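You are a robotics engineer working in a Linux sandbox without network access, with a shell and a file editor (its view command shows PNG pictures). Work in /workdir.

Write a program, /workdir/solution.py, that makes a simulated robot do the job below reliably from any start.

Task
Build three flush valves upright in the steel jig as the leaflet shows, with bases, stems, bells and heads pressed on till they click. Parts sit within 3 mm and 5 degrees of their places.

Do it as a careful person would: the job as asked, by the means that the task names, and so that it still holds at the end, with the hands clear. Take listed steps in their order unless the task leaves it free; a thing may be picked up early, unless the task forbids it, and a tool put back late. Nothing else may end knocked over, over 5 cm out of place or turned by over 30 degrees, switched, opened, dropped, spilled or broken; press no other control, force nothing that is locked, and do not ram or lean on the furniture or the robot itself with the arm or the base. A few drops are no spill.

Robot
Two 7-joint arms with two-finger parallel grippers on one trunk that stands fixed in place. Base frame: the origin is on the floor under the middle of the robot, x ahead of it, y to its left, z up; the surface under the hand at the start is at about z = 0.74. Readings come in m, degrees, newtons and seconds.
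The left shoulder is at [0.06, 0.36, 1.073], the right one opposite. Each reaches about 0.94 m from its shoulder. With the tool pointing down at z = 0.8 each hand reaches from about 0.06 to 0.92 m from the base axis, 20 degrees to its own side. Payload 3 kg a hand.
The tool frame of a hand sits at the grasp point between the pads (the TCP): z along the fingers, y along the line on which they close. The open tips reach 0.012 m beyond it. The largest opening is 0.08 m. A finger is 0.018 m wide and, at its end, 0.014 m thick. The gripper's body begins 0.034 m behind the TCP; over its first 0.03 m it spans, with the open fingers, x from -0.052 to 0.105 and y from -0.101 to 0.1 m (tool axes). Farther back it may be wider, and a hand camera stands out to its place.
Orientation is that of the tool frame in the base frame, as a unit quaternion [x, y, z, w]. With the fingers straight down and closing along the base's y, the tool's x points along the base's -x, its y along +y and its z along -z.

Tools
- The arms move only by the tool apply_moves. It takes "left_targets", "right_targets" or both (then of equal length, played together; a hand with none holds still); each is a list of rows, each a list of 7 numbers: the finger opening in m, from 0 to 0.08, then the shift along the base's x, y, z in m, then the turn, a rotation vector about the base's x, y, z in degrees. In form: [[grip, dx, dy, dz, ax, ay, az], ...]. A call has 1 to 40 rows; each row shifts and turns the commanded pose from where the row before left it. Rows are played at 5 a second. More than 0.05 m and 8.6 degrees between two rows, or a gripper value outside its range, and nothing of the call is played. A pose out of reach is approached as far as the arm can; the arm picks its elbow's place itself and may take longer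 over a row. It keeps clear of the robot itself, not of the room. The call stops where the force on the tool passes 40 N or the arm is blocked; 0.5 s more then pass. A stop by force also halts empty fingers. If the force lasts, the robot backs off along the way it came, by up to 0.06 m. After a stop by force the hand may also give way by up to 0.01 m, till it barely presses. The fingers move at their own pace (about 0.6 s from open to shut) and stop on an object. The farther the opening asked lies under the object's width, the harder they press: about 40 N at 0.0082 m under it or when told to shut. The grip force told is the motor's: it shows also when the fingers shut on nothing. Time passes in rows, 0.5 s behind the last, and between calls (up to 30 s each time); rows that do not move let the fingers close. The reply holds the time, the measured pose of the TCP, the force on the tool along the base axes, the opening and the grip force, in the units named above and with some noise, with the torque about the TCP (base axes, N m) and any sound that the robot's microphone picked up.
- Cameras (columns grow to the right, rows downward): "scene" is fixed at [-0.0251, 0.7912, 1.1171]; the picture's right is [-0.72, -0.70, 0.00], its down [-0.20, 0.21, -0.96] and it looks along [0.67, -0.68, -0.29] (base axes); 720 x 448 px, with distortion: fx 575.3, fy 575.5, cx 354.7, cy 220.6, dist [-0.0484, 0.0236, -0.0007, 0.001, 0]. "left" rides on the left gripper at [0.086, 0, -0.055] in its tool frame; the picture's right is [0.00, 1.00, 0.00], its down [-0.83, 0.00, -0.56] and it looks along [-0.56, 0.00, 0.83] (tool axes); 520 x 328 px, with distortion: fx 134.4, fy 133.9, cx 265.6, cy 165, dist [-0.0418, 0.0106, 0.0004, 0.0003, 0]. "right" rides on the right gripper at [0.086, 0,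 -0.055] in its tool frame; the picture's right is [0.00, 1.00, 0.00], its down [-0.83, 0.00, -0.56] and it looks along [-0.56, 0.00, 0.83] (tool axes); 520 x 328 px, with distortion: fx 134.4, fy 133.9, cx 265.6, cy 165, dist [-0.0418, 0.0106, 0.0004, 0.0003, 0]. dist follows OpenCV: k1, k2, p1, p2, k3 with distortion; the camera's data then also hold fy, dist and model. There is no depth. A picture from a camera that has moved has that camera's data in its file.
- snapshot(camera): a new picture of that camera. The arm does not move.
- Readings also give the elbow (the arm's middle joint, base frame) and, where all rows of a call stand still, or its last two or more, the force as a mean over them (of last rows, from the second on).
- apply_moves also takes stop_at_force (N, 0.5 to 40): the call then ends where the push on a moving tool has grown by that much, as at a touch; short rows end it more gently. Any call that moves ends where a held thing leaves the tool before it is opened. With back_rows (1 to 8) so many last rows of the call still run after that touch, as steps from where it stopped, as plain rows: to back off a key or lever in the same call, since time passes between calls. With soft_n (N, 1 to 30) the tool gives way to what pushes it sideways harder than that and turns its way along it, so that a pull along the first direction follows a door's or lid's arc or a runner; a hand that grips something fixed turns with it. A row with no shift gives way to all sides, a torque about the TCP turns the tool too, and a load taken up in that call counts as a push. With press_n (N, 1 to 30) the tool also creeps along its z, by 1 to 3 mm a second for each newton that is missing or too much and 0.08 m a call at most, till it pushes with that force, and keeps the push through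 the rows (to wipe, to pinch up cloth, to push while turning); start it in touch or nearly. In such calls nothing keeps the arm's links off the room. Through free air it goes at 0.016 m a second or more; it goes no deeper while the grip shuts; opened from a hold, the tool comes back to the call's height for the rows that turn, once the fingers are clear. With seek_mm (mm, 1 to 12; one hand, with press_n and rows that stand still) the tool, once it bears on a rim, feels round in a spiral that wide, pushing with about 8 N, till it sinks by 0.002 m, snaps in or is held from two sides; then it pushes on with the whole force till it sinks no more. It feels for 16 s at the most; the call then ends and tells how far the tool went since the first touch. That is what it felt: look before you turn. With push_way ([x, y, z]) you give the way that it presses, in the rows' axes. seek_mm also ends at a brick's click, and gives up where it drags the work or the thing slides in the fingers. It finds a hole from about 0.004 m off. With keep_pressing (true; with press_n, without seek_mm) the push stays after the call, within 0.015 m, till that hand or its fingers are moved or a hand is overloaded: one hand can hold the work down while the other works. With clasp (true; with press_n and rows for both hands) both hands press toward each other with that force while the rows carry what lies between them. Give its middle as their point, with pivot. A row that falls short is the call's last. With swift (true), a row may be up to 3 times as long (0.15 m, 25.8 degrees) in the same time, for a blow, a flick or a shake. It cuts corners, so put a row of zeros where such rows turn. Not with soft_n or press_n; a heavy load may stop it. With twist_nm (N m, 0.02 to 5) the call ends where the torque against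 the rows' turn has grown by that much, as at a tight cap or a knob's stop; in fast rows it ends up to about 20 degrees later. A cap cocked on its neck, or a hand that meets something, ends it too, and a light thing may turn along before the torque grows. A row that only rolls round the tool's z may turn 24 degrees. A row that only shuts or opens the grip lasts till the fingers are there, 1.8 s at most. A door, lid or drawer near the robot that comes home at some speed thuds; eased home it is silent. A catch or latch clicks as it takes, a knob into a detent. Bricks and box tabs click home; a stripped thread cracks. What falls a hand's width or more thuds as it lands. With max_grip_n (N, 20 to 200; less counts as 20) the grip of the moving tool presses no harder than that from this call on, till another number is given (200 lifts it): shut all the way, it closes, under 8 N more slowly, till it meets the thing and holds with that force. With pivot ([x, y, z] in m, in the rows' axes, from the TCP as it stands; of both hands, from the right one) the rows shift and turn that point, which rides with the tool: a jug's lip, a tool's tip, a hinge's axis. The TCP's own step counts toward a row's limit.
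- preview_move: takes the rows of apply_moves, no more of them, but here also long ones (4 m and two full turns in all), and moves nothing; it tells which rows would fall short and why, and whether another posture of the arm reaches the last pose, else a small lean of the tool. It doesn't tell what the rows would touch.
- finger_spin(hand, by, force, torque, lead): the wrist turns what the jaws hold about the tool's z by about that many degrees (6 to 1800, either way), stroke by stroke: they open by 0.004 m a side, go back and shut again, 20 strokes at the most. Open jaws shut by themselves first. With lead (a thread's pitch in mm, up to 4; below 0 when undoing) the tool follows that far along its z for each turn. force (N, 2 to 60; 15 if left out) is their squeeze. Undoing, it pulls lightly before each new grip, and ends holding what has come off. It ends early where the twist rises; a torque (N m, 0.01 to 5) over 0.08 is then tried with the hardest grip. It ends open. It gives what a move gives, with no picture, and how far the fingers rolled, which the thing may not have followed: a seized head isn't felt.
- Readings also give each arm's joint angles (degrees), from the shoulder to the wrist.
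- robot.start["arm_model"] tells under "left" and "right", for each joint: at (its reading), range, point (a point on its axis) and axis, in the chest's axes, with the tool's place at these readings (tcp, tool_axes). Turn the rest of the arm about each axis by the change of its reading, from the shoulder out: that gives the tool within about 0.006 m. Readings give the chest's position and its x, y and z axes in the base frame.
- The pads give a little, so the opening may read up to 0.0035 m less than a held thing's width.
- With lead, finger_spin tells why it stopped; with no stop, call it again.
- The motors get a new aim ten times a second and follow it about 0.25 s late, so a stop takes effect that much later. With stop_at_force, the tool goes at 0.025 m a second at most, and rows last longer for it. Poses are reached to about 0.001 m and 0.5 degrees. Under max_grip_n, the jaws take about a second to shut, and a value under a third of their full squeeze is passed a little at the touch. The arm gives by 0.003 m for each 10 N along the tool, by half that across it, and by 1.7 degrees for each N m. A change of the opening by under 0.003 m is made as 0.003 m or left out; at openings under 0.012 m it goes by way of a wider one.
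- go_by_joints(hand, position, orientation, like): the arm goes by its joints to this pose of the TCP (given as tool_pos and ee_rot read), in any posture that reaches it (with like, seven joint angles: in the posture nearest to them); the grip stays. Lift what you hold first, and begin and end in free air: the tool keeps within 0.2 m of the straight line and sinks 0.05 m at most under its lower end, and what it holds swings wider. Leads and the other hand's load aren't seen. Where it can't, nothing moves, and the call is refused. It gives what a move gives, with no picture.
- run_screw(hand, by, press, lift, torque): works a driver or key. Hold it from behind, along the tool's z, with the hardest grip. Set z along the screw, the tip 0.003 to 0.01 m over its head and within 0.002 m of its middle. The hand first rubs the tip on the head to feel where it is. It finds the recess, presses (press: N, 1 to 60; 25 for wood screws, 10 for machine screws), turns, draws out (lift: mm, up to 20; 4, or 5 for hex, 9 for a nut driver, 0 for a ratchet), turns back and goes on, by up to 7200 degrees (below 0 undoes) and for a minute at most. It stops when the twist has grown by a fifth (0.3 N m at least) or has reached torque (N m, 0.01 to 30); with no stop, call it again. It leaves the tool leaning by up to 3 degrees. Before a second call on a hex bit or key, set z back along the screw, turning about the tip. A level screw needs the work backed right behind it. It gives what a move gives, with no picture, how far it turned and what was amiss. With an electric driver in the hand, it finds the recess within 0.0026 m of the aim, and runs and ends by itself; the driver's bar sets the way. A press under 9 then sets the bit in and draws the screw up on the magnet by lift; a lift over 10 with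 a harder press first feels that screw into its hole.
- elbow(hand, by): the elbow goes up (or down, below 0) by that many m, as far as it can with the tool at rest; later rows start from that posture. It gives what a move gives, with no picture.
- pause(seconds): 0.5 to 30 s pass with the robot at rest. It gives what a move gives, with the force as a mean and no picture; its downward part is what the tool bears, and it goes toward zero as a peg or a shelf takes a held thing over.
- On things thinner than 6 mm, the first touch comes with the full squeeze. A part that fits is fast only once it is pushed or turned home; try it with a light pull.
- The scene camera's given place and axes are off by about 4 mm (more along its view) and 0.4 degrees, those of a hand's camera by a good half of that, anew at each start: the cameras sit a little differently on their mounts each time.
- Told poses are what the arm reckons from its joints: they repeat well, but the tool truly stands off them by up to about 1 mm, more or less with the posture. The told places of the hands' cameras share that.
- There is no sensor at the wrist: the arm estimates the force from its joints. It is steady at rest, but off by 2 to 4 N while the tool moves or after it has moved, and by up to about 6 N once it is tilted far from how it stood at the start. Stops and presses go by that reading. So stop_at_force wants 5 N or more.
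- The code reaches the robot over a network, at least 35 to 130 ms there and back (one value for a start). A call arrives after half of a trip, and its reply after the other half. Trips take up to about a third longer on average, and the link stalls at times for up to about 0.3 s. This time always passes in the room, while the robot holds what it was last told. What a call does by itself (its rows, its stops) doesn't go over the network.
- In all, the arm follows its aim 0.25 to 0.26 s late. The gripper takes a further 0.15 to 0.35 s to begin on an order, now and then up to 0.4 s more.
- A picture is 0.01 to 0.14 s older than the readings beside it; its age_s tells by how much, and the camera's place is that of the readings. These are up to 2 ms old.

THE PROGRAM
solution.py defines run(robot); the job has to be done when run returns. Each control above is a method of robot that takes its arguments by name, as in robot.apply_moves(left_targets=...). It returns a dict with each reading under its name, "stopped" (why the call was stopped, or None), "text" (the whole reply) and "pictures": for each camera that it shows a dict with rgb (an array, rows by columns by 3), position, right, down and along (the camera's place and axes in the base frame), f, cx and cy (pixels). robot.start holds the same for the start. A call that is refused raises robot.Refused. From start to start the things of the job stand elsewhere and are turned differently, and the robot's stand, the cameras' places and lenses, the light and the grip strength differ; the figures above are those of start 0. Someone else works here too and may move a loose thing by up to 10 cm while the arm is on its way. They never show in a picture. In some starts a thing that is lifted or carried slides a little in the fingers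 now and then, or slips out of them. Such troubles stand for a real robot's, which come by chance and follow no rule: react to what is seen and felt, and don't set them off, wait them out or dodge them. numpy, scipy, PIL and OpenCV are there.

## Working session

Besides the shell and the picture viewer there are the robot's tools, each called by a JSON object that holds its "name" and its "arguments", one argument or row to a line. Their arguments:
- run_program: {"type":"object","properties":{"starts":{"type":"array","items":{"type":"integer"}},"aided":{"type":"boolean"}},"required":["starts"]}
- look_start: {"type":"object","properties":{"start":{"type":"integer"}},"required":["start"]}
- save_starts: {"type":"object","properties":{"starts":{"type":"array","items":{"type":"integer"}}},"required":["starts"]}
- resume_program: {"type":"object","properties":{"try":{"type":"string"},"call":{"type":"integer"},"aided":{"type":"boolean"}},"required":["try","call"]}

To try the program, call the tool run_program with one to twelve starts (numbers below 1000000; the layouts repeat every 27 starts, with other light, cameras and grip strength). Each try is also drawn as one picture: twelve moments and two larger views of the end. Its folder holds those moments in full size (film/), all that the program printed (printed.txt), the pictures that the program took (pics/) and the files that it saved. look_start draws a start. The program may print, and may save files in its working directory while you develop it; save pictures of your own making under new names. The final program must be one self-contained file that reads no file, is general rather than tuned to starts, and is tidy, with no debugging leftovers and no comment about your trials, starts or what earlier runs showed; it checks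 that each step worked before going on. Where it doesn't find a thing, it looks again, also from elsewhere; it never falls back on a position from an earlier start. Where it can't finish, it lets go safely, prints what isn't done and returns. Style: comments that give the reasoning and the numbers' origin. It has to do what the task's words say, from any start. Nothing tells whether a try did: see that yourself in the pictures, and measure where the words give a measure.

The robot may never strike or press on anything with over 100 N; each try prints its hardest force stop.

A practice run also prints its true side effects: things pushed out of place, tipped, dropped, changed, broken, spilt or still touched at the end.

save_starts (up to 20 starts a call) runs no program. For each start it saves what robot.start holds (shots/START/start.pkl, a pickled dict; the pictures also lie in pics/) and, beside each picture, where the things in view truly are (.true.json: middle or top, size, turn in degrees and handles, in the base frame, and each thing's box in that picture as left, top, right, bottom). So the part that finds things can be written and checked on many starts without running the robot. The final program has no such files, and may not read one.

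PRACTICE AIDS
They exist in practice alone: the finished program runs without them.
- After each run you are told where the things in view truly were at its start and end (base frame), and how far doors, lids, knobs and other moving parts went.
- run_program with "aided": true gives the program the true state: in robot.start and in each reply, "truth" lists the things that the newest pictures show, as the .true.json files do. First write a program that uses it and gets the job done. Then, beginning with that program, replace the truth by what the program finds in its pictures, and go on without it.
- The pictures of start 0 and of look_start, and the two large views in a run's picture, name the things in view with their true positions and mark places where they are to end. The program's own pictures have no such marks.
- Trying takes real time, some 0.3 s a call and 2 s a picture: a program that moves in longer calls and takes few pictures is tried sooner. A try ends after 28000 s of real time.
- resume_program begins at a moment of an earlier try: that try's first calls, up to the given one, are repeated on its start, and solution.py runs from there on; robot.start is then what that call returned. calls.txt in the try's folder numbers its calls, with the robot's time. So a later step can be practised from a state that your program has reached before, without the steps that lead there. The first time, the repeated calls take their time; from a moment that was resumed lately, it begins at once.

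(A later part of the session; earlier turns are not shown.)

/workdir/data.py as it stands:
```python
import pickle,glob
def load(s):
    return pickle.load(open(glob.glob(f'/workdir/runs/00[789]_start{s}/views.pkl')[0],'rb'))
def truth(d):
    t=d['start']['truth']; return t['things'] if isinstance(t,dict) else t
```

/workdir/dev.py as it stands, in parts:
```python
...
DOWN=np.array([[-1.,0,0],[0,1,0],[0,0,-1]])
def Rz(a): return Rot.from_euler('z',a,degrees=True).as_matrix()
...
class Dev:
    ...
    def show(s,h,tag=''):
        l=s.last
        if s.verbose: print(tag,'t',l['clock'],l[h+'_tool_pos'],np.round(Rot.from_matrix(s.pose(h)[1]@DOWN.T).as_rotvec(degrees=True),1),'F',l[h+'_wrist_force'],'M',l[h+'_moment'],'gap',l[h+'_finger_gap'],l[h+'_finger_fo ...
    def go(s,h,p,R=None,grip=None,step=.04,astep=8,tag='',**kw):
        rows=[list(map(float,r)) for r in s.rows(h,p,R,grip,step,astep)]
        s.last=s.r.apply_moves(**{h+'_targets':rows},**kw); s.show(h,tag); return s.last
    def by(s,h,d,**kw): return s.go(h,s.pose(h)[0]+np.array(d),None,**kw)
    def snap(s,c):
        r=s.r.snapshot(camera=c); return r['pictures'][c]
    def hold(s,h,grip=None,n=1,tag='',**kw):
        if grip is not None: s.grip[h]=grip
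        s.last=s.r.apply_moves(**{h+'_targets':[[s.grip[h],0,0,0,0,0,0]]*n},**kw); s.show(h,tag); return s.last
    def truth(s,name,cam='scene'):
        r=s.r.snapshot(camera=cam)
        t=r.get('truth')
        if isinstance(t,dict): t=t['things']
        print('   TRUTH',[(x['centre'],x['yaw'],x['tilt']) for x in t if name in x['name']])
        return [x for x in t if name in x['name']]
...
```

View /workdir/start0/pics/000_scene.png

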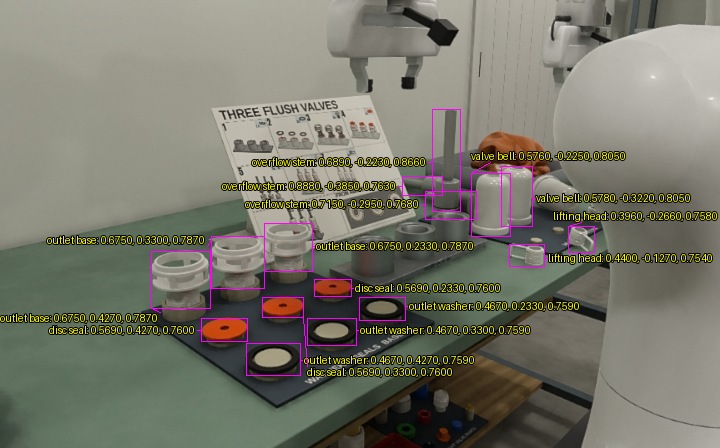

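```bash
cd /workdir; cat runs/006_start0/solution.py; cat runs/006_start0/calls.txt | cut -c1-150; python3 -c "
import data
d=data.load(0)
for t in data.truth(d): print(t)
print(d['start']['arm_model'])
"
```

```text
import sys,time,os
sys.path.insert(0,'/workdir')
from dev import *
def run(robot):
    d=Dev(robot); h='left'
    S=np.array([.591,.1225,0])
    R=Rz(0)@DOWN
    W=np.array([.467,.233,0]);Z=np.array([0,0,1.])
    d.go(h,W+Z*.85,R); d.hold(h); d.hold(h)
    for i in range(3): d.by(h,[.0003,0,0],tag='small')
    d.go(h,W+Z*.85,R);d.go(h,W+Z*.85,R)
    d.go(h,W+Z*.768,R,step=.02);d.go(h,W+Z*.768,R); d.snap(h)
    for g in (.067,.064,.061): d.hold(h,g,2,tag='grip')
    d.snap(h)
    d.go(h,W+Z*.85,R,step=.02); d.truth('washer',h)
    d.go(h,S+Z*.84,R); d.truth('washer',h)
    d.go(h,S+Z*.82,R); d.snap(h)
    d.go(h,S+Z*.80,R,stop_at_force=5,step=.002,tag='touch'); d.snap(h); d.truth('washer')
    d.by(h,[0,0,.001])
    d.hold(h,.072,2); d.truth('washer')
    d.go(h,S+Z*.90,R); d.truth('washer',h)
    B=np.array([.675,.233,0])
    d.go(h,B+Z*.90,R,grip=.08);d.go(h,B+Z*.85,R);d.go(h,B+Z*.85,R);d.snap(h)
    d.go(h,B+Z*.837,R);d.snap(h)
    d.hold(h,.064,3,tag='grip base');d.snap(h)
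    d.go(h,B+Z*.91,R,step=.02); d.truth('base',h)
    d.go(h,S+Z*.91,R);d.go(h,S+Z*.90,R); d.truth('base',h)
    for i in range(4):
        r=d.go(h,S+Z*.83,R,stop_at_force=8,step=.005,tag='insert'); d.truth('base')
        if r['left_tool_pos'][2]<.86: break
    d.hold(h,n=3,press_n=28,tag='press'); d.truth('base')
    d.hold(h,.08,2)
    d.go(h,S+Z*.90,R); d.truth('base',h)
    E=np.array([.569,.233,0])
    d.go(h,E+Z*.88,R,grip=.072);d.go(h,E+Z*.79,R);d.go(h,E+Z*.770,R);d.snap(h)
    for g in (.061,.058,.055): d.hold(h,g,2,tag='grip')
    d.go(h,E+Z*.88,R,step=.02); d.truth('seal',h)
    d.go(h,S+Z*.88,R);d.go(h,S+Z*.86,R); d.truth('seal',h)
    d.go(h,S+Z*.83,R,stop_at_force=5,step=.002,tag='touch'); d.truth('seal',h)
    d.by(h,[0,0,.001])
    d.hold(h,.068,2); d.truth('seal',h)
    d.go(h,S+Z*.92,R); d.truth('seal')
    d.go(h,S+Z*.88+[.086,0,0],R); d.snap(h)
1 1.8 s apply_moves
2 2.5 s apply_moves
3 3.3 s apply_moves
4 4.0 s apply_moves
5 4.8 s apply_moves
6 5.5 s apply_moves
7 6.3 s apply_moves
8 7.0 s apply_moves
9 8.6 s apply_moves
10 9.4 s apply_moves
11 9.4 s snapshot
12 10.8 s apply_moves
13 12.2 s apply_moves
14 13.4 s apply_moves
15 13.4 s snapshot
16 15.0 s apply_moves
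17 15.1 s snapshot
18 16.8 s apply_moves
19 16.9 s snapshot
20 17.6 s apply_moves
21 17.7 s snapshot
22 19.6 s apply_moves
23 19.7 s snapshot
24 19.7 s snapshot
25 20.5 s apply_moves
26 21.8 s apply_moves
27 21.9 s snapshot
28 23.1 s apply_moves
29 23.1 s snapshot
30 24.5 s apply_moves
31 25.4 s apply_moves
32 26.2 s apply_moves
33 26.2 s snapshot
34 27.0 s apply_moves
35 27.1 s snapshot
36 28.6 s apply_moves
37 28.7 s snapshot
38 30.0 s apply_moves
39 30.1 s snapshot
40 31.4 s apply_moves
41 32.2 s apply_moves
42 32.3 s snapshot
43 35.3 s apply_moves
44 35.3 s snapshot
45 36.5 s apply_moves
46 36.5 s snapshot
47 38.7 s apply_moves
48 39.8 s apply_moves
49 39.8 s snapshot
50 41.0 s apply_moves
51 42.4 s apply_moves
52 43.3 s apply_moves
53 43.3 s snapshot
54 44.5 s apply_moves
55 45.4 s apply_moves
56 46.4 s apply_moves
57 47.8 s apply_moves
58 47.8 s snapshot
59 49.0 s apply_moves
60 49.7 s apply_moves
61 49.8 s snapshot
62 51.8 s apply_moves
63 51.9 s snapshot
64 52.6 s apply_moves
65 53.8 s apply_moves
66 53.9 s snapshot
67 54.8 s apply_moves
68 54.9 s snapshot
69 56.0 s apply_moves
70 56.1 s snapshot
{'name': 'outlet washer', 'centre': [0.467, 0.427, 0.759], 'size': [0.064, 0.064, 0.006], 'yaw': -90.0, 'tilt': 0, 'foot_top_z': [0.756, 0.762]}
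{'name': 'disc seal', 'centre': [0.569, 0.427, 0.76], 'size': [0.058, 0.058, 0.004], 'yaw': -90.0, 'tilt': 0, 'foot_top_z': [0.758, 0.761]}
{'name': 'outlet washer', 'centre': [0.467, 0.33, 0.759], 'size': [0.064, 0.064, 0.006], 'yaw': -90.0, 'tilt': 0, 'foot_top_z': [0.756, 0.762]}
{'name': 'disc seal', 'centre': [0.569, 0.33, 0.76], 'size': [0.058, 0.058, 0.004], 'yaw': -90.0, 'tilt': 0, 'foot_top_z': [0.758, 0.761]}
{'name': 'outlet washer', 'centre': [0.467, 0.233, 0.759], 'size': [0.064, 0.064, 0.006], 'yaw': -90.0, 'tilt': 0, 'foot_top_z': [0.756, 0.762]}
{'name': 'disc seal', 'centre': [0.569, 0.233, 0.76], 'size': [0.058, 0.058, 0.004], 'yaw': -90.0, 'tilt': 0, 'foot_top_z': [0.758, 0.761]}
{'name': 'outlet base', 'centre': [0.675, 0.427, 0.787], 'size': [0.078, 0.078, 0.083], 'yaw': -90.0, 'tilt': 0, 'foot_top_z': [0.746, 0.829]}
{'name': 'overflow stem', 'centre': [0.689, -0.223, 0.866], 'size': [0.059, 0.059, 0.238], 'yaw': -90.0, 'tilt': 0, 'foot_top_z': [0.747, 0.985]}
{'name': 'valve bell', 'centre': [0.576, -0.225, 0.805], 'size': [0.078, 0.078, 0.118], 'yaw': -89.0, 'tilt': 0, 'foot_top_z': [0.746, 0.864]}
{'name': 'lifting head', 'centre': [0.44, -0.127, 0.754], 'size': [0.064, 0.031, 0.029], 'yaw': 3.0, 'tilt': 0, 'foot_top_z': [0.74, 0.769]}
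{'name': 'outlet base', 'centre': [0.675, 0.33, 0.787], 'size': [0.078, 0.078, 0.083], 'yaw': -65.0, 'tilt': 0, 'foot_top_z': [0.746, 0.829]}
{'name': 'overflow stem', 'centre': [0.715, -0.295, 0.768], 'size': [0.059, 0.059, 0.238], 'yaw': 34.0, 'tilt': 98, 'foot_top_z': [0.717, 0.818]}
{'name': 'valve bell', 'centre': [0.578, -0.322, 0.805], 'size': [0.078, 0.078, 0.118], 'yaw': -49.0, 'tilt': 0, 'foot_top_z': [0.746, 0.864]}
{'name': 'lifting head', 'centre': [0.396, -0.266, 0.758], 'size': [0.064, 0.031, 0.029], 'yaw': 148.0, 'tilt': 11, 'foot_top_z': [0.737, 0.778]}
{'name': 'outlet base', 'centre': [0.675, 0.233, 0.787], 'size': [0.078, 0.078, 0.083], 'yaw': -40.0, 'tilt': 0, 'foot_top_z': [0.746, 0.829]}
{'name': 'overflow stem', 'centre': [0.888, -0.385, 0.763], 'size': [0.059, 0.059, 0.238], 'yaw': -92.0, 'tilt': 96, 'foot_top_z': [0.711, 0.815]}
{'left': {'at': [17.77, -6.83, 4.78, 127.27, 0.77, 59.52, 22.37], 'range': [[-164.0, 164.0], [-99.0, 99.0], [-164.0, 164.0], [6.0, 174.0], [-164.0, 164.0], [-33.0, 179.0], [-209.0, 119.0]], 'point': [[0.06, 0.36, 0.0], [0.06, 0.36, 0.0], [0.0242, 0.3715, 0.3138], [0.0998, 0.34, 0.3235], [0.4447, 0.1983, 0.2], [0.4447, 0.1983, 0.2], [0.5262, 0.165, 0.093]], 'axis': [[0.0, 0.0, -1.0], [0.3053, 0.9523, 0.0], [0.1133, -0.0363, -0.9929], [0.383, 0.9237, 0.0099], [-0.7982, 0.3255, 0.5069], [0.3767, 0.9263, -0.0017], [0.0003, 0.0018, 1.0]], 'slides': [False, False, False, False, False, False, False], 'tcp': [0.5262, 0.1648, -0.007], 'tool_axes': [[-1.0, -0.0042, 0.0003], [-0.0042, 1.0, -0.0018], [-0.0003, -0.0018, -1.0]]}, 'right': {'at': [0.11, -20.8, 4.75, 144.66, 2.13, 56.03, 3.38], 'range': [[-164.0, 164.0], [-99.0, 99.0], [-164.0, 164.0], [6.0, 174.0], [-164.0, 164.0], [-33.0, 179.0], [-209.0, 119.0]], 'point': [[0.06, -0.36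, 0.0], [0.06, -0.36, 0.0], [-0.0522, -0.3602, 0.2954], [0.0246, -0.3532, 0.3246], [0.3885, -0.3286, 0.1788], [0.3885, -0.3286, 0.1788], [0.4765, -0.3232, 0.0719]], 'axis': [[0.0, 0.0, 1.0], [-0.0019, 1.0, 0.0], [-0.3551, -0.0007, 0.9348], [-0.0793, 0.9964, -0.0294], [0.8285, 0.0495, -0.5579], [-0.0586, 0.9983, 0.0015], [0.0011, 0.0016, -1.0]], 'slides': [False, False, False, False, False, False, False], 'tcp': [0.4766, -0.3231, -0.0281], 'tool_axes': [[-1.0, 0.0004, -0.0011], [0.0004, 1.0, 0.0016], [0.0011, 0.0016, -1.0]]}}
```

```bash
cd /workdir; cat > solution.py <<'EOF'
import sys,time,os
sys.path.insert(0,'/workdir')
from dev import *
def run(robot):
    d=Dev(robot); h='left'; d.verbose=False
    S=np.array([.5905,-.1025,0]); S=np.array([.5905,.0095,0])
    R=Rz(0)@DOWN
    W=np.array([.467,.233,0]);Z=np.array([0,0,1.])
    d.go('right',[.45,-.45,1.1],DOWN)
    d.go(h,W+Z*.85,R);d.go(h,W+Z*.85,R)
    d.go(h,W+Z*.768,R,step=.02)
    d.hold(h,.061,2)
    d.go(h,W+Z*.87,R,step=.02)
    d.go(h,S+Z*.87,R); d.go(h,S+Z*.82,R)
    d.go(h,S+Z*.814,R); d.hold(h,.072,2); d.truth('washer')
    d.go(h,S+Z*.90,R)
    B=np.array([.675,.233,0])
    d.go(h,B+Z*.90,R,grip=.08);d.go(h,B+Z*.85,R);d.go(h,B+Z*.85,R)
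    d.go(h,B+Z*.837,R)
    d.hold(h,.064,3)
    d.go(h,B+Z*.91,R,step=.02)
    d.go(h,S+Z*.91,R);d.go(h,S+Z*.90,R); d.verbose=True
    d.go(h,S+Z*.83,R,stop_at_force=8,step=.005,tag='insert')
    d.hold(h,n=3,press_n=28,tag='press'); d.truth('base')
    d.hold(h,.08,2)
    d.go(h,S+Z*.90,R); d.verbose=False
    E=np.array([.569,.33,0])
    d.go(h,E+Z*.90,R,grip=.072);d.go(h,E+Z*.79,R);d.go(h,E+Z*.770,R); d.verbose=True
    for g in (.058,.055): d.hold(h,g,2,tag='grip')
    d.go(h,E+Z*.89,R,step=.02); d.truth('seal',h)
    d.go(h,S+Z*.89,R);d.go(h,S+Z*.86,R); d.truth('seal',h)
    d.go(h,S+Z*.83,R,stop_at_force=8,step=.002,tag='touch'); d.truth('seal',h)
    d.by(h,[0,0,.001])
    d.hold(h,.068,2); d.truth('seal',h)
    d.go(h,S+Z*.92,R); d.truth('seal')
    d.go(h,S+Z*.88+[.086,0,0],R); d.snap(h)
    d.go(h,[.55,.25,1.0],R)
    h='right'
    T=np.array([.689,-.223,0])
    d.go(h,T+Z*1.1,R,grip=.05);d.go(h,T+Z*1.01,R);d.go(h,T+Z*1.01,R);d.snap(h)
    d.go(h,T+Z*.965,R,step=.01);d.hold(h,.0,3,tag='grip');d.snap(h)
    d.go(h,T+Z*1.1,R,step=.02);d.truth('stem',h)
    d.go(h,S+Z*1.1,R);d.go(h,S+Z*1.07,R);d.truth('stem')
    d.go(h,S+Z*1.0,R,stop_at_force=8,step=.005,tag='insert');d.truth('stem')
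    d.hold(h,n=3,press_n=28,tag='press'); d.truth('stem')
    d.hold(h,.05,2); d.truth('stem')
    d.go(h,S+Z*1.1,R); d.truth('stem')
EOF
```

```text
(no output)
```

{"name": "run_program", "arguments": {
  "starts": [0],
  "aided": true
}}

```text
start 0: the program ran to its end; ended at 81 s after 65 calls; force stops 0; side effects: fv base3 on the floor; picture: runs/010_start0/film.png
truly, at the start (base frame, m): outlet washer middle [0.467, 0.427, 0.759], turned -90.0 degrees; disc seal middle [0.569, 0.427, 0.76], turned -90.0 degrees; outlet washer middle [0.467, 0.33, 0.759], turned -90.0 degrees; disc seal middle [0.569, 0.33, 0.76], turned -90.0 degrees; outlet washer middle [0.467, 0.233, 0.759], turned -90.0 degrees; disc seal middle [0.569, 0.233, 0.76], turned -90.0 degrees; outlet base middle [0.675, 0.427, 0.787], turned -90.0 degrees; overflow stem middle [0.689, -0.223, 0.866], turned -90.0 degrees; valve bell middle [0.576, -0.225, 0.805], turned -89.0 degrees; lifting head middle [0.44, -0.127, 0.754], turned 3.0 degrees; outlet base middle [0.675, 0.33, 0.787], turned -65.0 degrees; overflow stem middle [0.715, -0.295, 0.768], turned 34.0 degrees; valve bell middle [0.578, -0.322, 0.805], turned -49.0 degrees; lifting head middle [0.396, -0.266, 0.758], turned 148.0 degrees; outlet base middle [0.675, 0.233, 0.787], turned -40.0 degrees; overflow stem middle [0.888, -0.385, 0.763], turned -92.0 degrees
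truly, at the end (base frame, m): outlet washer middle [0.467, 0.427, 0.759], turned -90.0 degrees; disc seal middle [0.569, 0.427, 0.76], turned -90.0 degrees; outlet washer middle [0.467, 0.33, 0.759], turned -90.0 degrees; disc seal middle [0.589, 0.009, 0.806], turned -89.0 degrees; outlet washer middle [0.59, 0.01, 0.801], turned -89.0 degrees; disc seal middle [0.569, 0.233, 0.76], turned -90.0 degrees; outlet base middle [0.675, 0.427, 0.787], turned -90.0 degrees; overflow stem middle [0.59, 0.009, 0.923], turned -89.0 degrees; valve bell middle [0.576, -0.225, 0.805], turned -89.0 degrees; lifting head middle [0.44, -0.127, 0.754], turned 3.0 degrees; outlet base middle [0.675, 0.33, 0.787], turned -65.0 degrees; overflow stem middle [0.715, -0.295, 0.768], turned 33.0 degrees; valve bell middle [0.578, -0.322, 0.805], turned -49.0 degrees; lifting head middle [0.396, -0.266, 0.758], turned 148.0 degrees; overflow stem middle [0.888, -0.385, 0.763], turned -92.0 degrees; valve bell middle [0.547, -0.467, 0.779], turned -125.0 degrees
, 14.2] None []
 t 65.4 [0.6888, -0.2227, 0.9655] [ 0.1 -0.1  0. ] F [-2.1, -1.4, -0.7] M [0.05, -0.2, -0.05] gap 0.05 0.0 q [5.8, 22.7, 7.2, 103.8, -3.4, 53.7, 14.4] None []
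grip t 66.9 [0.6888, -0.2228, 0.9652] [ 0.1 -0.1  0. ] F [-2.1, -1.4, -0.9] M [0.06, -0.19, -0.05] gap 0.0239 39.8 q [5.8, 22.7, 7.2, 103.9, -3.4, 53.6, 14.4] None []
 t 69.0 [0.6885, -0.2225, 1.1003] [0.1 0.  0. ] F [-0.1, 1.1, -1.6] M [-0.19, 0.03, -0.14] gap 0.0239 40.7 q [5.7, 15.9, 7.5, 93.3, -2.1, 70.9, 13.6] None []
   TRUTH [([0.689, -0.223, 1.001], -90.0, 0), ([0.715, -0.295, 0.768], 33.0, 98), ([0.888, -0.385, 0.763], -92.0, 96)]
 t 71.0 [0.5903, 0.0091, 1.1004] [ 0.1 -0.1  0. ] F [0.6, -1.8, -0.2] M [0.06, 0.07, -0.15] gap 0.0239 40.2 q [21.1, 16.9, 15.8, 92.5, -4.8, 71.2, 37.8] None []
 t 71.9 [0.5907, 0.0092, 1.0701] [0.1 0.  0. ] F [0.1, 0.6, 0.1] M [-0.15, 0.02, -0.08] gap 0.0239 39.7 q [21.1, 17.7, 15.6, 95.7, -5.1, 67.1, 38.0] None []
   TRUTH [([0.591, 0.009, 0.971], -90.0, 0), ([0.715, -0.295, 0.768], 33.0, 98), ([0.888, -0.385, 0.763], -92.0, 96)]
insert t 75.0 [0.5911, 0.0097, 1.0221] [-0.2  0.3  0. ] F [-1.2, -0.2, -0.2] M [-0.01, -0.09, -0.01] gap 0.0239 40.4 q [21.4, 20.3, 15.2, 99.1, -6.0, 61.8, 38.6] stopped in row 13 (right hand): the force on the tool changed by as much as was asked; the commanded pose now lies on the row's line, as far along as the tool got ["stopped in row 13 (right hand): the force on the tool changed by as much as was asked; the commanded pose now lies on the row's line, as far along as the tool got"]
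   TRUTH [([0.591, 0.009, 0.924], -89.0, 0), ([0.715, -0.295, 0.768], 33.0, 98), ([0.888, -0.385, 0.763], -92.0, 96)]
press t 76.4 [0.5919, 0.0106, 1.0217] [-0.3  0.   0. ] F [-2.0, -1.7, 24.3] M [-0.24, 0.25, -0.1] gap 0.0239 40.1 q [21.6, 20.5, 15.1, 99.0, -6.2, 61.5, 38.7] None []
   TRUTH [([0.591, 0.01, 0.923], -89.0, 1), ([0.715, -0.295, 0.768], 33.0, 98), ([0.888, -0.385, 0.763], -92.0, 96)]
 t 78.7 [0.5919, 0.0108, 1.022] [-0.2  0.   0. ] F [-0.7, -0.8, 0.0] M [-0.04, -0.09, -0.16] gap 0.05 0.0 q [21.6, 20.4, 15.1, 99.0, -6.1, 61.5, 38.7] None []
   TRUTH [([0.59, 0.009, 0.923], -89.0, 0), ([0.715, -0.295, 0.768], 33.0, 98), ([0.888, -0.385, 0.763], -92.0, 96)]
 t 80.5 [0.5891, 0.0082, 1.0844] [-0.2  0.   0. ] F [-0.4, 0.4, 0.4] M [-0.25, 0.05, -0.13] gap 0.05 0.0 q [21.4, 17.1, 15.4, 94.4, -5.0, 69.3, 37.9] None []
   TRUTH [([0.59, 0.009, 0.923], -89.0, 0), ([0.715, -0.295, 0.768], 33.0, 98), ([0.888, -0.385, 0.763], -92.0, 96)]
```

```bash
cd /workdir; cut -c1-330 runs/010_start0/printed.txt | head -30
```

```text
   TRUTH [([0.467, 0.427, 0.759], -90.0, 0), ([0.467, 0.33, 0.759], -90.0, 0), ([0.59, 0.01, 0.801], -90.0, 0)]
insert t 29.4 [0.5903, 0.0095, 0.8296] [ 0.   0.1 -0.3] F [0.1, 0.0, 1.6] M [0.09, 0.02, -0.1] gap 0.0643 0.0 q [27.2, 34.5, 6.5, 107.5, -5.8, 38.4, 36.8] None []
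press t 30.6 [0.5905, 0.0094, 0.8157] [ 0.5  0.1 -0.2] F [-2.8, 2.2, 9.2] M [0.1, 0.17, 0.07] gap 0.0645 0.7 q [27.7, 36.2, 6.0, 107.0, -6.3, 37.4, 37.4] None []
   TRUTH [([0.675, 0.427, 0.787], -90.0, 0), ([0.675, 0.33, 0.787], -65.0, 0), ([0.188, -0.018, 0.05], -165.0, 90)]
 t 32.2 [0.5906, 0.0094, 0.8157] [ 0.6  0.1 -0.2] F [-0.5, 0.9, 2.3] M [-0.14, 0.02, -0.05] gap 0.08 0.0 q [27.8, 36.2, 5.9, 107.0, -6.4, 37.5, 37.5] None []
 t 33.4 [0.5906, 0.0098, 0.8961] [-0.3 -0.2 -0.2] F [1.0, -0.6, -0.1] M [0.07, 0.14, -0.12] gap 0.08 0.1 q [26.6, 27.2, 7.3, 108.1, -4.6, 44.6, 36.1] None []
grip t 40.5 [0.5688, 0.3304, 0.7701] [-0.1  0.  -0.2] F [0.0, 1.0, 2.5] M [-0.02, 0.01, -0.03] gap 0.058 0.0 q [4.0, 27.8, -0.5, 133.5, 1.1, 18.7, 2.3] None []
grip t 41.6 [0.5688, 0.3304, 0.7701] [-0.1  0.  -0.2] F [-0.1, 0.9, 2.4] M [-0.03, 0.0, -0.02] gap 0.0573 10.1 q [4.0, 27.8, -0.5, 133.5, 1.1, 18.7, 2.3] None []
 t 44.2 [0.5693, 0.3288, 0.8903] [ 0.2  0.1 -0.3] F [-0.3, 0.7, 1.1] M [-0.14, 0.01, -0.01] gap 0.0573 9.9 q [4.5, 10.5, -0.9, 135.3, -0.1, 34.4, 3.4] None []
   TRUTH [([0.569, 0.427, 0.76], -90.0, 0), ([0.569, 0.328, 0.88], -90.0, 0), ([0.569, 0.233, 0.76], -90.0, 0)]
 t 46.7 [0.5909, 0.0093, 0.8901] [ 0.2 -0.1 -0.1] F [-0.9, 3.3, 0.8] M [-0.27, -0.15, -0.02] gap 0.0573 9.6 q [26.6, 28.1, 7.4, 107.6, -5.3, 44.6, 36.9] None []
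 t 47.4 [0.5908, 0.0097, 0.8601] [-0.3  0.2  0.5] F [0.3, 0.8, 1.4] M [-0.02, 0.04, -0.04] gap 0.0573 9.7 q [26.5, 31.2, 7.3, 107.9, -5.2, 41.3, 37.0] None []
   TRUTH [([0.569, 0.427, 0.76], -90.0, 0), ([0.591, 0.009, 0.85], -89.0, 0), ([0.569, 0.233, 0.76], -90.0, 0)]
touch t 51.2 [0.5905, 0.0098, 0.8298] [0. 0. 0.] F [-0.5, 0.6, 1.8] M [-0.01, -0.07, 0.15] gap 0.0573 9.7 q [27.1, 34.4, 6.7, 107.7, -6.1, 38.2, 37.4] None []
   TRUTH [([0.569, 0.427, 0.76], -90.0, 0), ([0.59, 0.009, 0.819], -89.0, 0), ([0.569, 0.233, 0.76], -90.0, 0)]
 t 52.0 [0.5904, 0.0098, 0.8306] [0. 0. 0.] F [0.3, 0.0, 2.2] M [0.12, 0.06, -0.07] gap 0.0573 9.5 q [27.0, 34.3, 6.7, 107.7, -6.0, 38.3, 37.4] None []
 t 53.2 [0.5904, 0.0098, 0.8306] [0. 0. 0.] F [0.2, -0.1, 2.4] M [0.13, 0.07, -0.07] gap 0.0685 0.1 q [27.0, 34.3, 6.7, 107.7, -6.1, 38.3, 37.4] None []
   TRUTH [([0.569, 0.427, 0.76], -90.0, 0), ([0.59, 0.009, 0.806], -89.0, 0), ([0.569, 0.233, 0.76], -90.0, 0)]
 t 54.4 [0.5905, 0.0099, 0.9197] [0.  0.  0.1] F [-1.0, -0.8, 1.1] M [-0.03, -0.13, -0.08] gap 0.0685 0.0 q [26.3, 25.2, 7.8, 107.4, -4.4, 47.7, 36.3] None []
   TRUTH [([0.569, 0.427, 0.76], -90.0, 0), ([0.59, 0.009, 0.806], -89.0, 0), ([0.569, 0.233, 0.76], -90.0, 0)]
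 t 55.6 [0.6772, 0.0095, 0.8809] [ 0.   0.  -0.1] F [-0.8, 0.7, 1.2] M [-0.17, 0.01, -0.02] gap 0.0685 0.0 q [24.6, 40.8, 6.2, 87.3, -5.1, 52.1, 32.3] None []
 t 58.0 [0.5489, 0.2498, 0.9991] [-0.2 -0.2 -0.1] F [0.6, 0.4, 0.5] M [0.07, 0.14, 0.17] gap 0.0685 0.1 q [10.5, -2.8, 2.2, 133.3, 0.3, 49.2, 12.4] None []
 t 61.1 [0.688, -0.2257, 1.1012] [ 0.1 -0.1  0. ] F [-2.5, 0.6, 0.4] M [-0.09, -0.4, -0.07] gap 0.05 0.0 q [5.3, 15.6, 7.7, 93.6, -2.1, 70.8, 13.4] None []
 t 63.0 [0.6893, -0.2216, 1.0094] [0.1 0.  0. ] F [-1.5, -1.4, -0.2] M [0.08, -0.23, -0.07] gap 0.05 0.1 q [5.7, 19.9, 7.5, 101.2, -2.9, 59.1, 14.2] None []
 t 63.8 [0.689, -0.2233, 1.0102] [-0.3  0.3  0. ] F [-0.8, 0.7, -1.2] M [-0.18, -0.01, -0.04] gap 0.05 0.0 q [5.7, 19.9, 7.4, 100.8, -3.2, 59.8, 14.2] None []
 t 65.4 [0.6888, -0.2227, 0.9655] [ 0.1 -0.1  0. ] F [-2.1, -1.4, -0.7] M [0.05, -0.2, -0.05] gap 0.05 0.0 q [5.8, 22.7, 7.2, 103.8, -3.4, 53.7, 14.4] None []
grip t 66.9 [0.6888, -0.2228, 0.9652] [ 0.1 -0.1  0. ] F [-2.1, -1.4, -0.9] M [0.06, -0.19, -0.05] gap 0.0239 39.8 q [5.8, 22.7, 7.2, 103.9, -3.4, 53.6, 14.4] None []
 t 69.0 [0.6885, -0.2225, 1.1003] [0.1 0.  0. ] F [-0.1, 1.1, -1.6] M [-0.19, 0.03, -0.14] gap 0.0239 40.7 q [5.7, 15.9, 7.5, 93.3, -2.1, 70.9, 13.6] None []
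   TRUTH [([0.689, -0.223, 1.001], -90.0, 0), ([0.715, -0.295, 0.768], 33.0, 98), ([0.888, -0.385, 0.763], -92.0, 96)]
 t 71.0 [0.5903, 0.0091, 1.1004] [ 0.1 -0.1  0. ] F [0.6, -1.8, -0.2] M [0.06, 0.07, -0.15] gap 0.0239 40.2 q [21.1, 16.9, 15.8, 92.5, -4.8, 71.2, 37.8] None []
```

View /workdir/runs/010_start0/film.png

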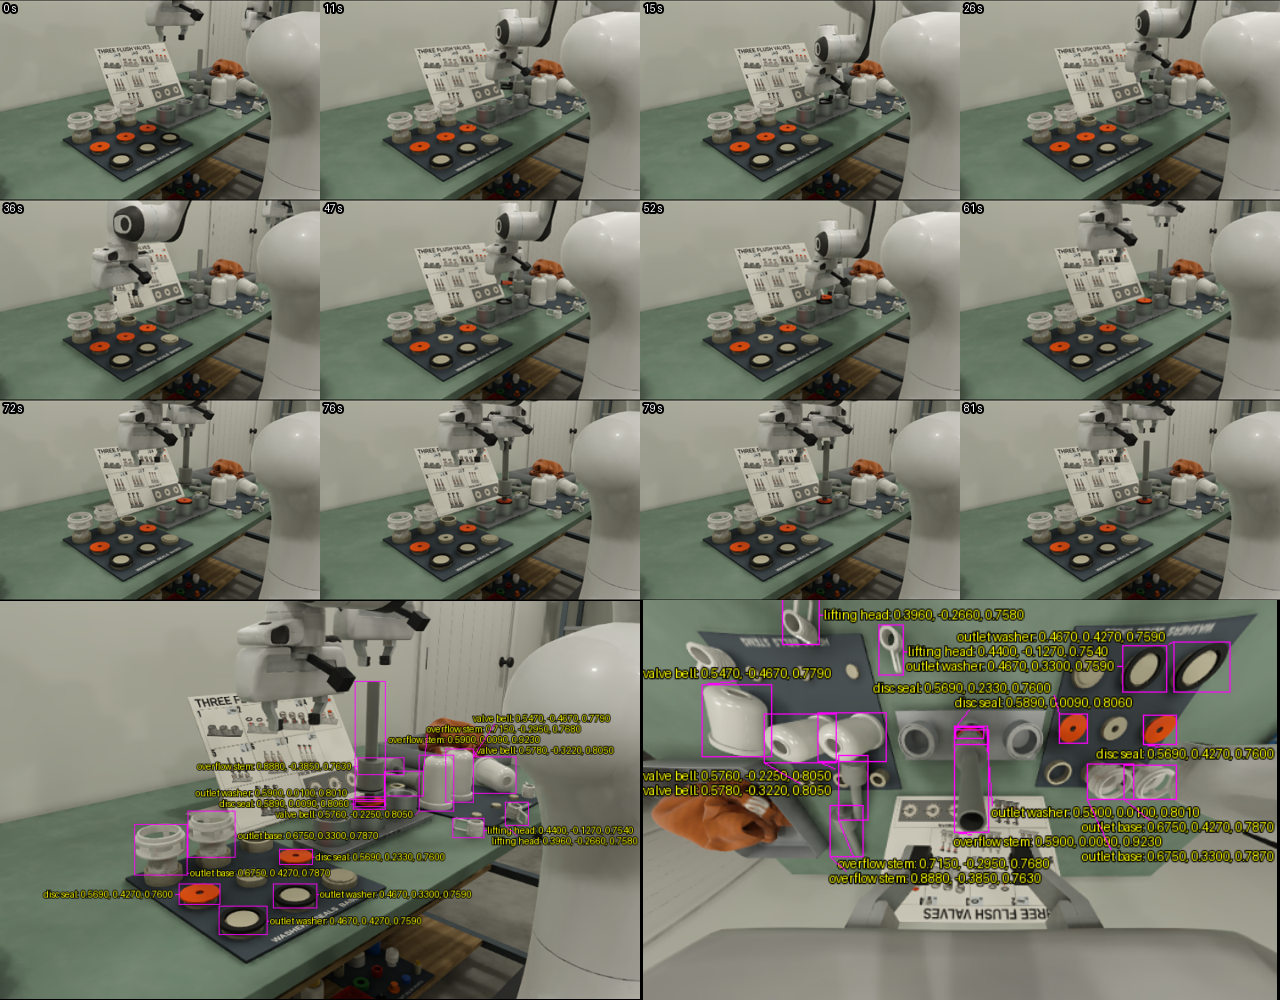

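```bash
cd /workdir; sed -n 1,24p runs/010_start0/calls.txt | cut -c1-200; cat > solution.py <<'EOF'
import sys,time,os
sys.path.insert(0,'/workdir')
from dev import *
def run(robot):
    d=Dev(robot); h='left'
    S=np.array([.5905,.0095,0])
    R=Rz(0)@DOWN
    Z=np.array([0,0,1.])
    B=np.array([.675,.233,0])
    d.go(h,B+Z*.90,R,grip=.08);d.go(h,B+Z*.85,R);d.go(h,B+Z*.85,R); d.truth('base',h)
    d.go(h,B+Z*.837,R); d.truth('base',h)
    d.hold(h,.064,3); d.truth('base',h)
    d.go(h,B+Z*.91,R,step=.02); d.truth('base',h)
    d.go(h,S+Z*.91,R); d.truth('base',h);d.go(h,S+Z*.90,R); d.truth('base',h)
EOF
```

```text
1 2.1 s apply_moves
2 3.9 s apply_moves
3 4.6 s apply_moves
4 6.2 s apply_moves
5 7.5 s apply_moves
6 9.3 s apply_moves
7 11.4 s apply_moves
8 12.4 s apply_moves
9 13.1 s apply_moves
10 14.5 s apply_moves
11 14.6 s snapshot
12 15.7 s apply_moves
13 17.6 s apply_moves
14 18.5 s apply_moves
15 19.3 s apply_moves
16 20.1 s apply_moves
17 21.6 s apply_moves
18 23.0 s apply_moves
19 24.8 s apply_moves
20 26.0 s apply_moves
21 29.4 s apply_moves
22 30.6 s apply_moves
23 30.6 s snapshot
24 32.2 s apply_moves
```

{"name": "resume_program", "arguments": {
  "try": "010_start0",
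  "call": 12,
  "aided": true
}}

```text
start 0: the program ran to its end; ended at 27 s after 14 calls; force stops 0; side effects: none; picture: runs/011_start0/film.png
truly, at the start (base frame, m): outlet washer middle [0.467, 0.427, 0.759], turned -90.0 degrees; disc seal middle [0.569, 0.427, 0.76], turned -90.0 degrees; outlet washer middle [0.467, 0.33, 0.759], turned -90.0 degrees; disc seal middle [0.569, 0.33, 0.76], turned -90.0 degrees; outlet washer middle [0.467, 0.233, 0.759], turned -90.0 degrees; disc seal middle [0.569, 0.233, 0.76], turned -90.0 degrees; outlet base middle [0.675, 0.427, 0.787], turned -90.0 degrees; overflow stem middle [0.689, -0.223, 0.866], turned -90.0 degrees; valve bell middle [0.576, -0.225, 0.805], turned -89.0 degrees; lifting head middle [0.44, -0.127, 0.754], turned 3.0 degrees; outlet base middle [0.675, 0.33, 0.787], turned -65.0 degrees; overflow stem middle [0.715, -0.295, 0.768], turned 34.0 degrees; valve bell middle [0.578, -0.322, 0.805], turned -49.0 degrees; lifting head middle [0.396, -0.266, 0.758], turned 148.0 degrees; outlet base middle [0.675, 0.233, 0.787], turned -40.0 degrees; overflow stem middle [0.888, -0.385, 0.763], turned -92.0 degrees
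truly, at the end (base frame, m): outlet washer middle [0.467, 0.427, 0.759], turned -90.0 degrees; disc seal middle [0.569, 0.427, 0.76], turned -90.0 degrees; outlet washer middle [0.467, 0.33, 0.759], turned -90.0 degrees; disc seal middle [0.569, 0.33, 0.76], turned -90.0 degrees; outlet washer middle [0.59, 0.011, 0.801], turned -90.0 degrees; disc seal middle [0.569, 0.233, 0.76], turned -90.0 degrees; outlet base middle [0.675, 0.427, 0.787], turned -90.0 degrees; overflow stem middle [0.689, -0.223, 0.866], turned -90.0 degrees; valve bell middle [0.576, -0.225, 0.805], turned -89.0 degrees; lifting head middle [0.44, -0.127, 0.754], turned 3.0 degrees; outlet base middle [0.675, 0.33, 0.787], turned -65.0 degrees; overflow stem middle [0.715, -0.295, 0.768], turned 34.0 degrees; valve bell middle [0.578, -0.322, 0.805], turned -49.0 degrees; lifting head middle [0.396, -0.266, 0.758], turned 148.0 degrees; outlet base middle [0.59, 0.011, 0.798], turned -62.0 degrees; overflow stem middle [0.888, -0.385, 0.763], turned -92.0 degrees
 t 17.5 [0.6758, 0.233, 0.9003] [-0.2  0.   0.5] F [0.7, -0.3, 0.8] M [0.16, 0.29, -0.03] gap 0.0796 0.0 q [9.5, 25.8, 2.3, 109.5, -1.2, 44.7, 12.7] None []
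 t 18.4 [0.6752, 0.2324, 0.8497] [ 0.3  0.2 -0.1] F [0.2, 1.1, 2.5] M [0.01, -0.12, -0.11] gap 0.0796 0.1 q [9.9, 31.1, 2.0, 109.5, -2.0, 39.8, 13.1] None []
 t 19.2 [0.6744, 0.2333, 0.8498] [ 0.  -0.1 -0.1] F [0.7, -0.5, 0.4] M [0.12, 0.0, -0.07] gap 0.0796 0.1 q [9.6, 30.7, 2.1, 110.1, -1.8, 39.0, 12.7] None []
   TRUTH [([0.675, 0.427, 0.787], -90.0, 0), ([0.675, 0.33, 0.787], -65.0, 0), ([0.675, 0.233, 0.787], -40.0, 0)]
 t 20.0 [0.6751, 0.2334, 0.8374] [-0.5  0.2 -0.1] F [0.1, 0.8, 2.5] M [0.04, 0.1, 0.15] gap 0.0796 0.0 q [9.3, 32.4, 2.4, 109.5, -1.4, 38.3, 12.3] None []
   TRUTH [([0.675, 0.427, 0.787], -90.0, 0), ([0.675, 0.33, 0.787], -65.0, 0), ([0.675, 0.233, 0.787], -40.0, 0)]
 t 21.6 [0.6751, 0.2334, 0.8373] [-0.5  0.2 -0.1] F [-0.2, 0.7, 2.0] M [0.03, 0.11, 0.13] gap 0.0666 18.7 q [9.3, 32.4, 2.4, 109.5, -1.4, 38.2, 12.3] None []
   TRUTH [([0.675, 0.427, 0.787], -90.0, 0), ([0.675, 0.33, 0.787], -65.0, 0), ([0.675, 0.232, 0.788], -40.0, 0)]
 t 23.1 [0.6749, 0.2333, 0.9108] [ 0.  -0.1 -0.1] F [1.7, -0.3, -0.2] M [0.0, 0.14, -0.02] gap 0.0666 19.7 q [9.4, 24.6, 2.4, 109.6, -1.4, 45.8, 12.5] None []
   TRUTH [([0.675, 0.427, 0.787], -90.0, 0), ([0.675, 0.33, 0.787], -65.0, 0), ([0.675, 0.233, 0.861], -40.0, 0)]
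 t 25.2 [0.5908, 0.0089, 0.9097] [ 0.1 -0.2  0.3] F [-1.0, 1.1, 1.2] M [-0.1, -0.15, -0.04] gap 0.0617 0.0 q [26.6, 26.2, 7.4, 107.4, -4.7, 46.6, 36.9] stopped in row 6 (left hand): the held thing left the tool; the commanded pose is now the measured one ['stopped in row 6 (left hand): the held thing left the tool; the commanded pose is now the measured one']
   TRUTH [([0.675, 0.427, 0.787], -90.0, 0), ([0.675, 0.33, 0.787], -65.0, 0), ([0.59, 0.011, 0.798], -62.0, 0)]
 t 26.5 [0.59, 0.0096, 0.9005] [ 0.1 -0.1  0.3] F [0.2, 0.0, 1.3] M [0.11, -0.08, 0.15] gap 0.0649 0.2 q [26.7, 26.9, 7.4, 107.8, -4.8, 45.5, 36.9] None []
   TRUTH [([0.675, 0.427, 0.787], -90.0, 0), ([0.675, 0.33, 0.787], -65.0, 0), ([0.59, 0.011, 0.798], -62.0, 0)]
```

```bash
cd /workdir; cat > solution.py <<'EOF'
import sys,time,os
sys.path.insert(0,'/workdir')
from dev import *
def run(robot):
    d=Dev(robot); h='left'
    S=np.array([.5905,.0095,0])
    R=Rz(0)@DOWN
    Z=np.array([0,0,1.])
    B=np.array([.675,.233,0])
    d.verbose=False
    d.go(h,B+Z*.90,R,grip=.08);d.go(h,B+Z*.85,R);d.go(h,B+Z*.85,R)
    d.go(h,B+Z*.8362,R); d.verbose=True
    d.hold(h,.0,3); d.snap(h)
    d.go(h,B+Z*.91,R,step=.02); d.truth('base',h)
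    for k in range(1,5):
        d.go(h,B+(S-B)*k/4+Z*.91,R,step=.02); d.truth('base',h)
    d.go(h,S+Z*.90,R); d.truth('base',h)
    d.go(h,S+Z*.83,R,stop_at_force=8,step=.005,tag='insert')
    d.hold(h,n=3,press_n=28,tag='press'); d.truth('base')
    d.hold(h,.08,2)
    d.go(h,S+Z*.90,R)
EOF
```

```text
(no output)
```

{"name": "resume_program", "arguments": {
  "try": "010_start0",
  "call": 12,
  "aided": true
}}

```text
start 0: the program ran to its end; ended at 34 s after 23 calls; force stops 0; side effects: none; picture: runs/012_start0/film.png
truly, at the start (base frame, m): outlet washer middle [0.467, 0.427, 0.759], turned -90.0 degrees; disc seal middle [0.569, 0.427, 0.76], turned -90.0 degrees; outlet washer middle [0.467, 0.33, 0.759], turned -90.0 degrees; disc seal middle [0.569, 0.33, 0.76], turned -90.0 degrees; outlet washer middle [0.467, 0.233, 0.759], turned -90.0 degrees; disc seal middle [0.569, 0.233, 0.76], turned -90.0 degrees; outlet base middle [0.675, 0.427, 0.787], turned -90.0 degrees; overflow stem middle [0.689, -0.223, 0.866], turned -90.0 degrees; valve bell middle [0.576, -0.225, 0.805], turned -89.0 degrees; lifting head middle [0.44, -0.127, 0.754], turned 3.0 degrees; outlet base middle [0.675, 0.33, 0.787], turned -65.0 degrees; overflow stem middle [0.715, -0.295, 0.768], turned 34.0 degrees; valve bell middle [0.578, -0.322, 0.805], turned -49.0 degrees; lifting head middle [0.396, -0.266, 0.758], turned 148.0 degrees; outlet base middle [0.675, 0.233, 0.787], turned -40.0 degrees; overflow stem middle [0.888, -0.385, 0.763], turned -92.0 degrees
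truly, at the end (base frame, m): outlet washer middle [0.467, 0.427, 0.759], turned -90.0 degrees; disc seal middle [0.569, 0.427, 0.76], turned -90.0 degrees; outlet washer middle [0.467, 0.33, 0.759], turned -90.0 degrees; disc seal middle [0.569, 0.33, 0.76], turned -90.0 degrees; outlet washer middle [0.59, 0.01, 0.801], turned -90.0 degrees; disc seal middle [0.569, 0.233, 0.76], turned -90.0 degrees; outlet base middle [0.675, 0.427, 0.787], turned -90.0 degrees; overflow stem middle [0.689, -0.223, 0.866], turned -90.0 degrees; valve bell middle [0.576, -0.225, 0.805], turned -89.0 degrees; lifting head middle [0.44, -0.127, 0.754], turned 3.0 degrees; outlet base middle [0.675, 0.33, 0.787], turned -65.0 degrees; overflow stem middle [0.715, -0.295, 0.768], turned 34.0 degrees; valve bell middle [0.578, -0.322, 0.805], turned -49.0 degrees; lifting head middle [0.396, -0.266, 0.758], turned 148.0 degrees; outlet base middle [0.59, 0.009, 0.798], turned -39.0 degrees; overflow stem middle [0.888, -0.385, 0.763], turned -92.0 degrees
0, 0), ([0.675, 0.33, 0.787], -65.0, 0), ([0.676, 0.233, 0.861], -40.0, 0)]
 t 25.0 [0.6545, 0.177, 0.9096] [-0.1 -0.1  0. ] F [-0.9, 0.4, 1.1] M [-0.05, 0.03, -0.08] gap 0.0664 39.9 q [13.6, 23.9, 3.7, 111.0, -2.0, 45.0, 18.4] None []
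   TRUTH [([0.675, 0.427, 0.787], -90.0, 0), ([0.675, 0.33, 0.787], -65.0, 0), ([0.655, 0.176, 0.858], -39.0, 0)]
 t 26.2 [0.6329, 0.1213, 0.9103] [-0.1 -0.1  0. ] F [-0.4, 0.3, 1.0] M [-0.05, -0.08, 0.12] gap 0.0664 39.0 q [17.9, 23.6, 5.0, 111.3, -2.8, 45.0, 24.4] None []
   TRUTH [([0.675, 0.427, 0.787], -90.0, 0), ([0.675, 0.33, 0.787], -65.0, 0), ([0.634, 0.12, 0.859], -39.0, 0)]
 t 27.4 [0.6119, 0.0661, 0.9106] [0.3 0.2 0. ] F [0.1, 1.9, 1.6] M [-0.23, -0.02, -0.06] gap 0.0664 39.9 q [22.3, 24.6, 6.2, 109.7, -3.8, 46.2, 30.5] None []
   TRUTH [([0.675, 0.427, 0.787], -90.0, 0), ([0.675, 0.33, 0.787], -65.0, 0), ([0.612, 0.065, 0.859], -39.0, 0)]
 t 28.8 [0.5905, 0.0091, 0.9093] [-0.1  0.   0. ] F [0.5, 2.6, 1.6] M [-0.17, 0.12, -0.09] gap 0.0664 39.9 q [26.6, 26.2, 7.4, 107.5, -4.5, 46.5, 36.4] None []
   TRUTH [([0.675, 0.427, 0.787], -90.0, 0), ([0.675, 0.33, 0.787], -65.0, 0), ([0.591, 0.008, 0.858], -39.0, 0)]
 t 29.6 [0.5906, 0.0089, 0.9009] [-0.1  0.   0. ] F [1.2, 0.0, 1.6] M [0.1, 0.11, 0.11] gap 0.0664 39.3 q [26.6, 27.0, 7.4, 107.6, -4.6, 45.6, 36.4] None []
   TRUTH [([0.675, 0.427, 0.787], -90.0, 0), ([0.675, 0.33, 0.787], -65.0, 0), ([0.591, 0.008, 0.85], -39.0, 0)]
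insert t 31.0 [0.5906, 0.0096, 0.8942] [-0.1  0.   0. ] F [0.3, -0.4, 2.0] M [0.16, 0.05, -0.05] gap 0.0664 40.1 q [26.6, 27.6, 7.3, 107.8, -4.7, 44.8, 36.5] stopped in row 4 (left hand): the force on the tool changed by as much as was asked; the commanded pose now lies on the row's line, as far along as the tool got ["stopped in row 4 (left hand): the force on the tool changed by as much as was asked; the commanded pose now lies on the row's line, as far along as the tool got"]
press t 32.2 [0.5903, 0.0095, 0.8776] [0. 0. 0.] F [0.7, -0.3, 3.0] M [0.17, 0.26, -0.02] gap 0.0664 39.5 q [26.8, 29.2, 7.1, 108.0, -5.1, 43.0, 36.7] None []
   TRUTH [([0.675, 0.427, 0.787], -90.0, 0), ([0.675, 0.33, 0.787], -65.0, 0), ([0.59, 0.009, 0.827], -39.0, 1)]
 t 33.4 [0.5904, 0.0095, 0.8776] [0. 0. 0.] F [0.9, -0.7, 3.4] M [0.09, 0.23, 0.01] gap 0.08 0.1 q [26.8, 29.2, 7.1, 108.0, -5.0, 43.1, 36.7] None []
 t 34.1 [0.5907, 0.0095, 0.8999] [0.  0.1 0. ] F [0.1, -0.6, 0.3] M [0.29, 0.12, -0.02] gap 0.08 0.0 q [26.6, 27.1, 7.4, 107.6, -4.6, 45.6, 36.4] None []
```

```bash
cd /workdir
python3 - <<'EOF'
import re
s=open('/workdir/dev.py').read()
s=s.replace("l['stopped'],[x for x in l['text'].split('\\n') if not x.startswith(('left_','right_','clock','chest','left joints','right joints'))])","[x[:90] for x in l['text'].split('\\n') if not x.startswith(('left_','right_','clock','chest','left joints','right joints'))])")
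s=s.replace("print('   TRUTH',[(x['centre'],x['yaw'],x['tilt']) for x in t if name in x['name']])","print('   TRUTH',name,[(x['centre'],x['yaw'],x['tilt']) for x in t if name in x['name'] and (near is None or np.hypot(*(np.array(x['centre'])-near)[:2])<.06)])")
s=s.replace("def truth(s,name,cam='scene'):","def truth(s,name,cam='scene',near=None):")
open('/workdir/dev.py','w').write(s)
EOF
cat > solution.py <<'EOF'
import sys,time,os
sys.path.insert(0,'/workdir')
from dev import *
def run(robot):
    d=Dev(robot); h='left'
    S=np.array([.5905,.0095,0])
    R=Rz(0)@DOWN
    Z=np.array([0,0,1.])
    B=np.array([.675,.233,0])
    d.verbose=False
    d.go(h,B+Z*.90,R,grip=.08);d.go(h,B+Z*.85,R);d.go(h,B+Z*.85,R); d.verbose=True
    d.go(h,B+Z*.815,R,stop_at_force=8,step=.005); d.truth('base',h,B)
    d.hold(h,.0,3); d.truth('base',h,B)
    d.go(h,B+Z*.89,R,step=.02); d.truth('base',h,B)
    d.go(h,S+Z*.89,R,step=.02); d.truth('base',h,S)
    d.go(h,S+Z*.81,R,stop_at_force=15,step=.005,tag='insert')
    d.hold(h,n=3,press_n=28,tag='press'); d.truth('base',h,S)
    d.hold(h,.08,2)
    d.go(h,S+Z*.90,R,stop_at_force=15); d.verbose=False
    E=np.array([.569,.33,0])
    d.go(h,E+Z*.90,R,grip=.072);d.go(h,E+Z*.79,R);d.go(h,E+Z*.765,R); d.verbose=True
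    d.hold(h,.055,2,tag='grip')
    d.go(h,E+Z*.89,R,step=.02); d.truth('seal',h,E)
    d.go(h,S+Z*.89,R);d.go(h,S+Z*.86,R); d.truth('seal',h,S)
    d.go(h,S+Z*.83,R,stop_at_force=8,step=.002,tag='touch'); d.truth('seal',h,S)
    d.by(h,[0,0,.001])
    d.hold(h,.068,2); d.truth('seal',h,S); d.verbose=False
    d.go(h,S+Z*.92,R)
    d.go(h,S+Z*.88+[.086,0,0],R); d.snap(h)
    d.go(h,[.55,.25,1.0],R)
    h='right'
    T=np.array([.689,-.223,0])
    d.go(h,T+Z*1.1,R,grip=.05);d.go(h,T+Z*1.01,R);d.go(h,T+Z*1.01,R)
    d.go(h,T+Z*.965,R,step=.01);d.hold(h,.0,3,tag='grip')
    d.go(h,T+Z*1.1,R,step=.02);d.truth('stem',h,T)
    d.go(h,S+Z*1.1,R);d.go(h,S+Z*1.08,R);d.truth('stem',h,S); d.verbose=True
    d.go(h,S+Z*1.0,R,stop_at_force=8,step=.005,tag='insert');d.truth('stem',h,S)
    d.hold(h,n=3,press_n=28,tag='press'); d.truth('stem',h,S)
    d.hold(h,.05,2)
    d.go(h,S+Z*1.1,R); d.truth('stem',h,S);d.truth('seal',h,S)
EOF
```

```text
(no output)
```

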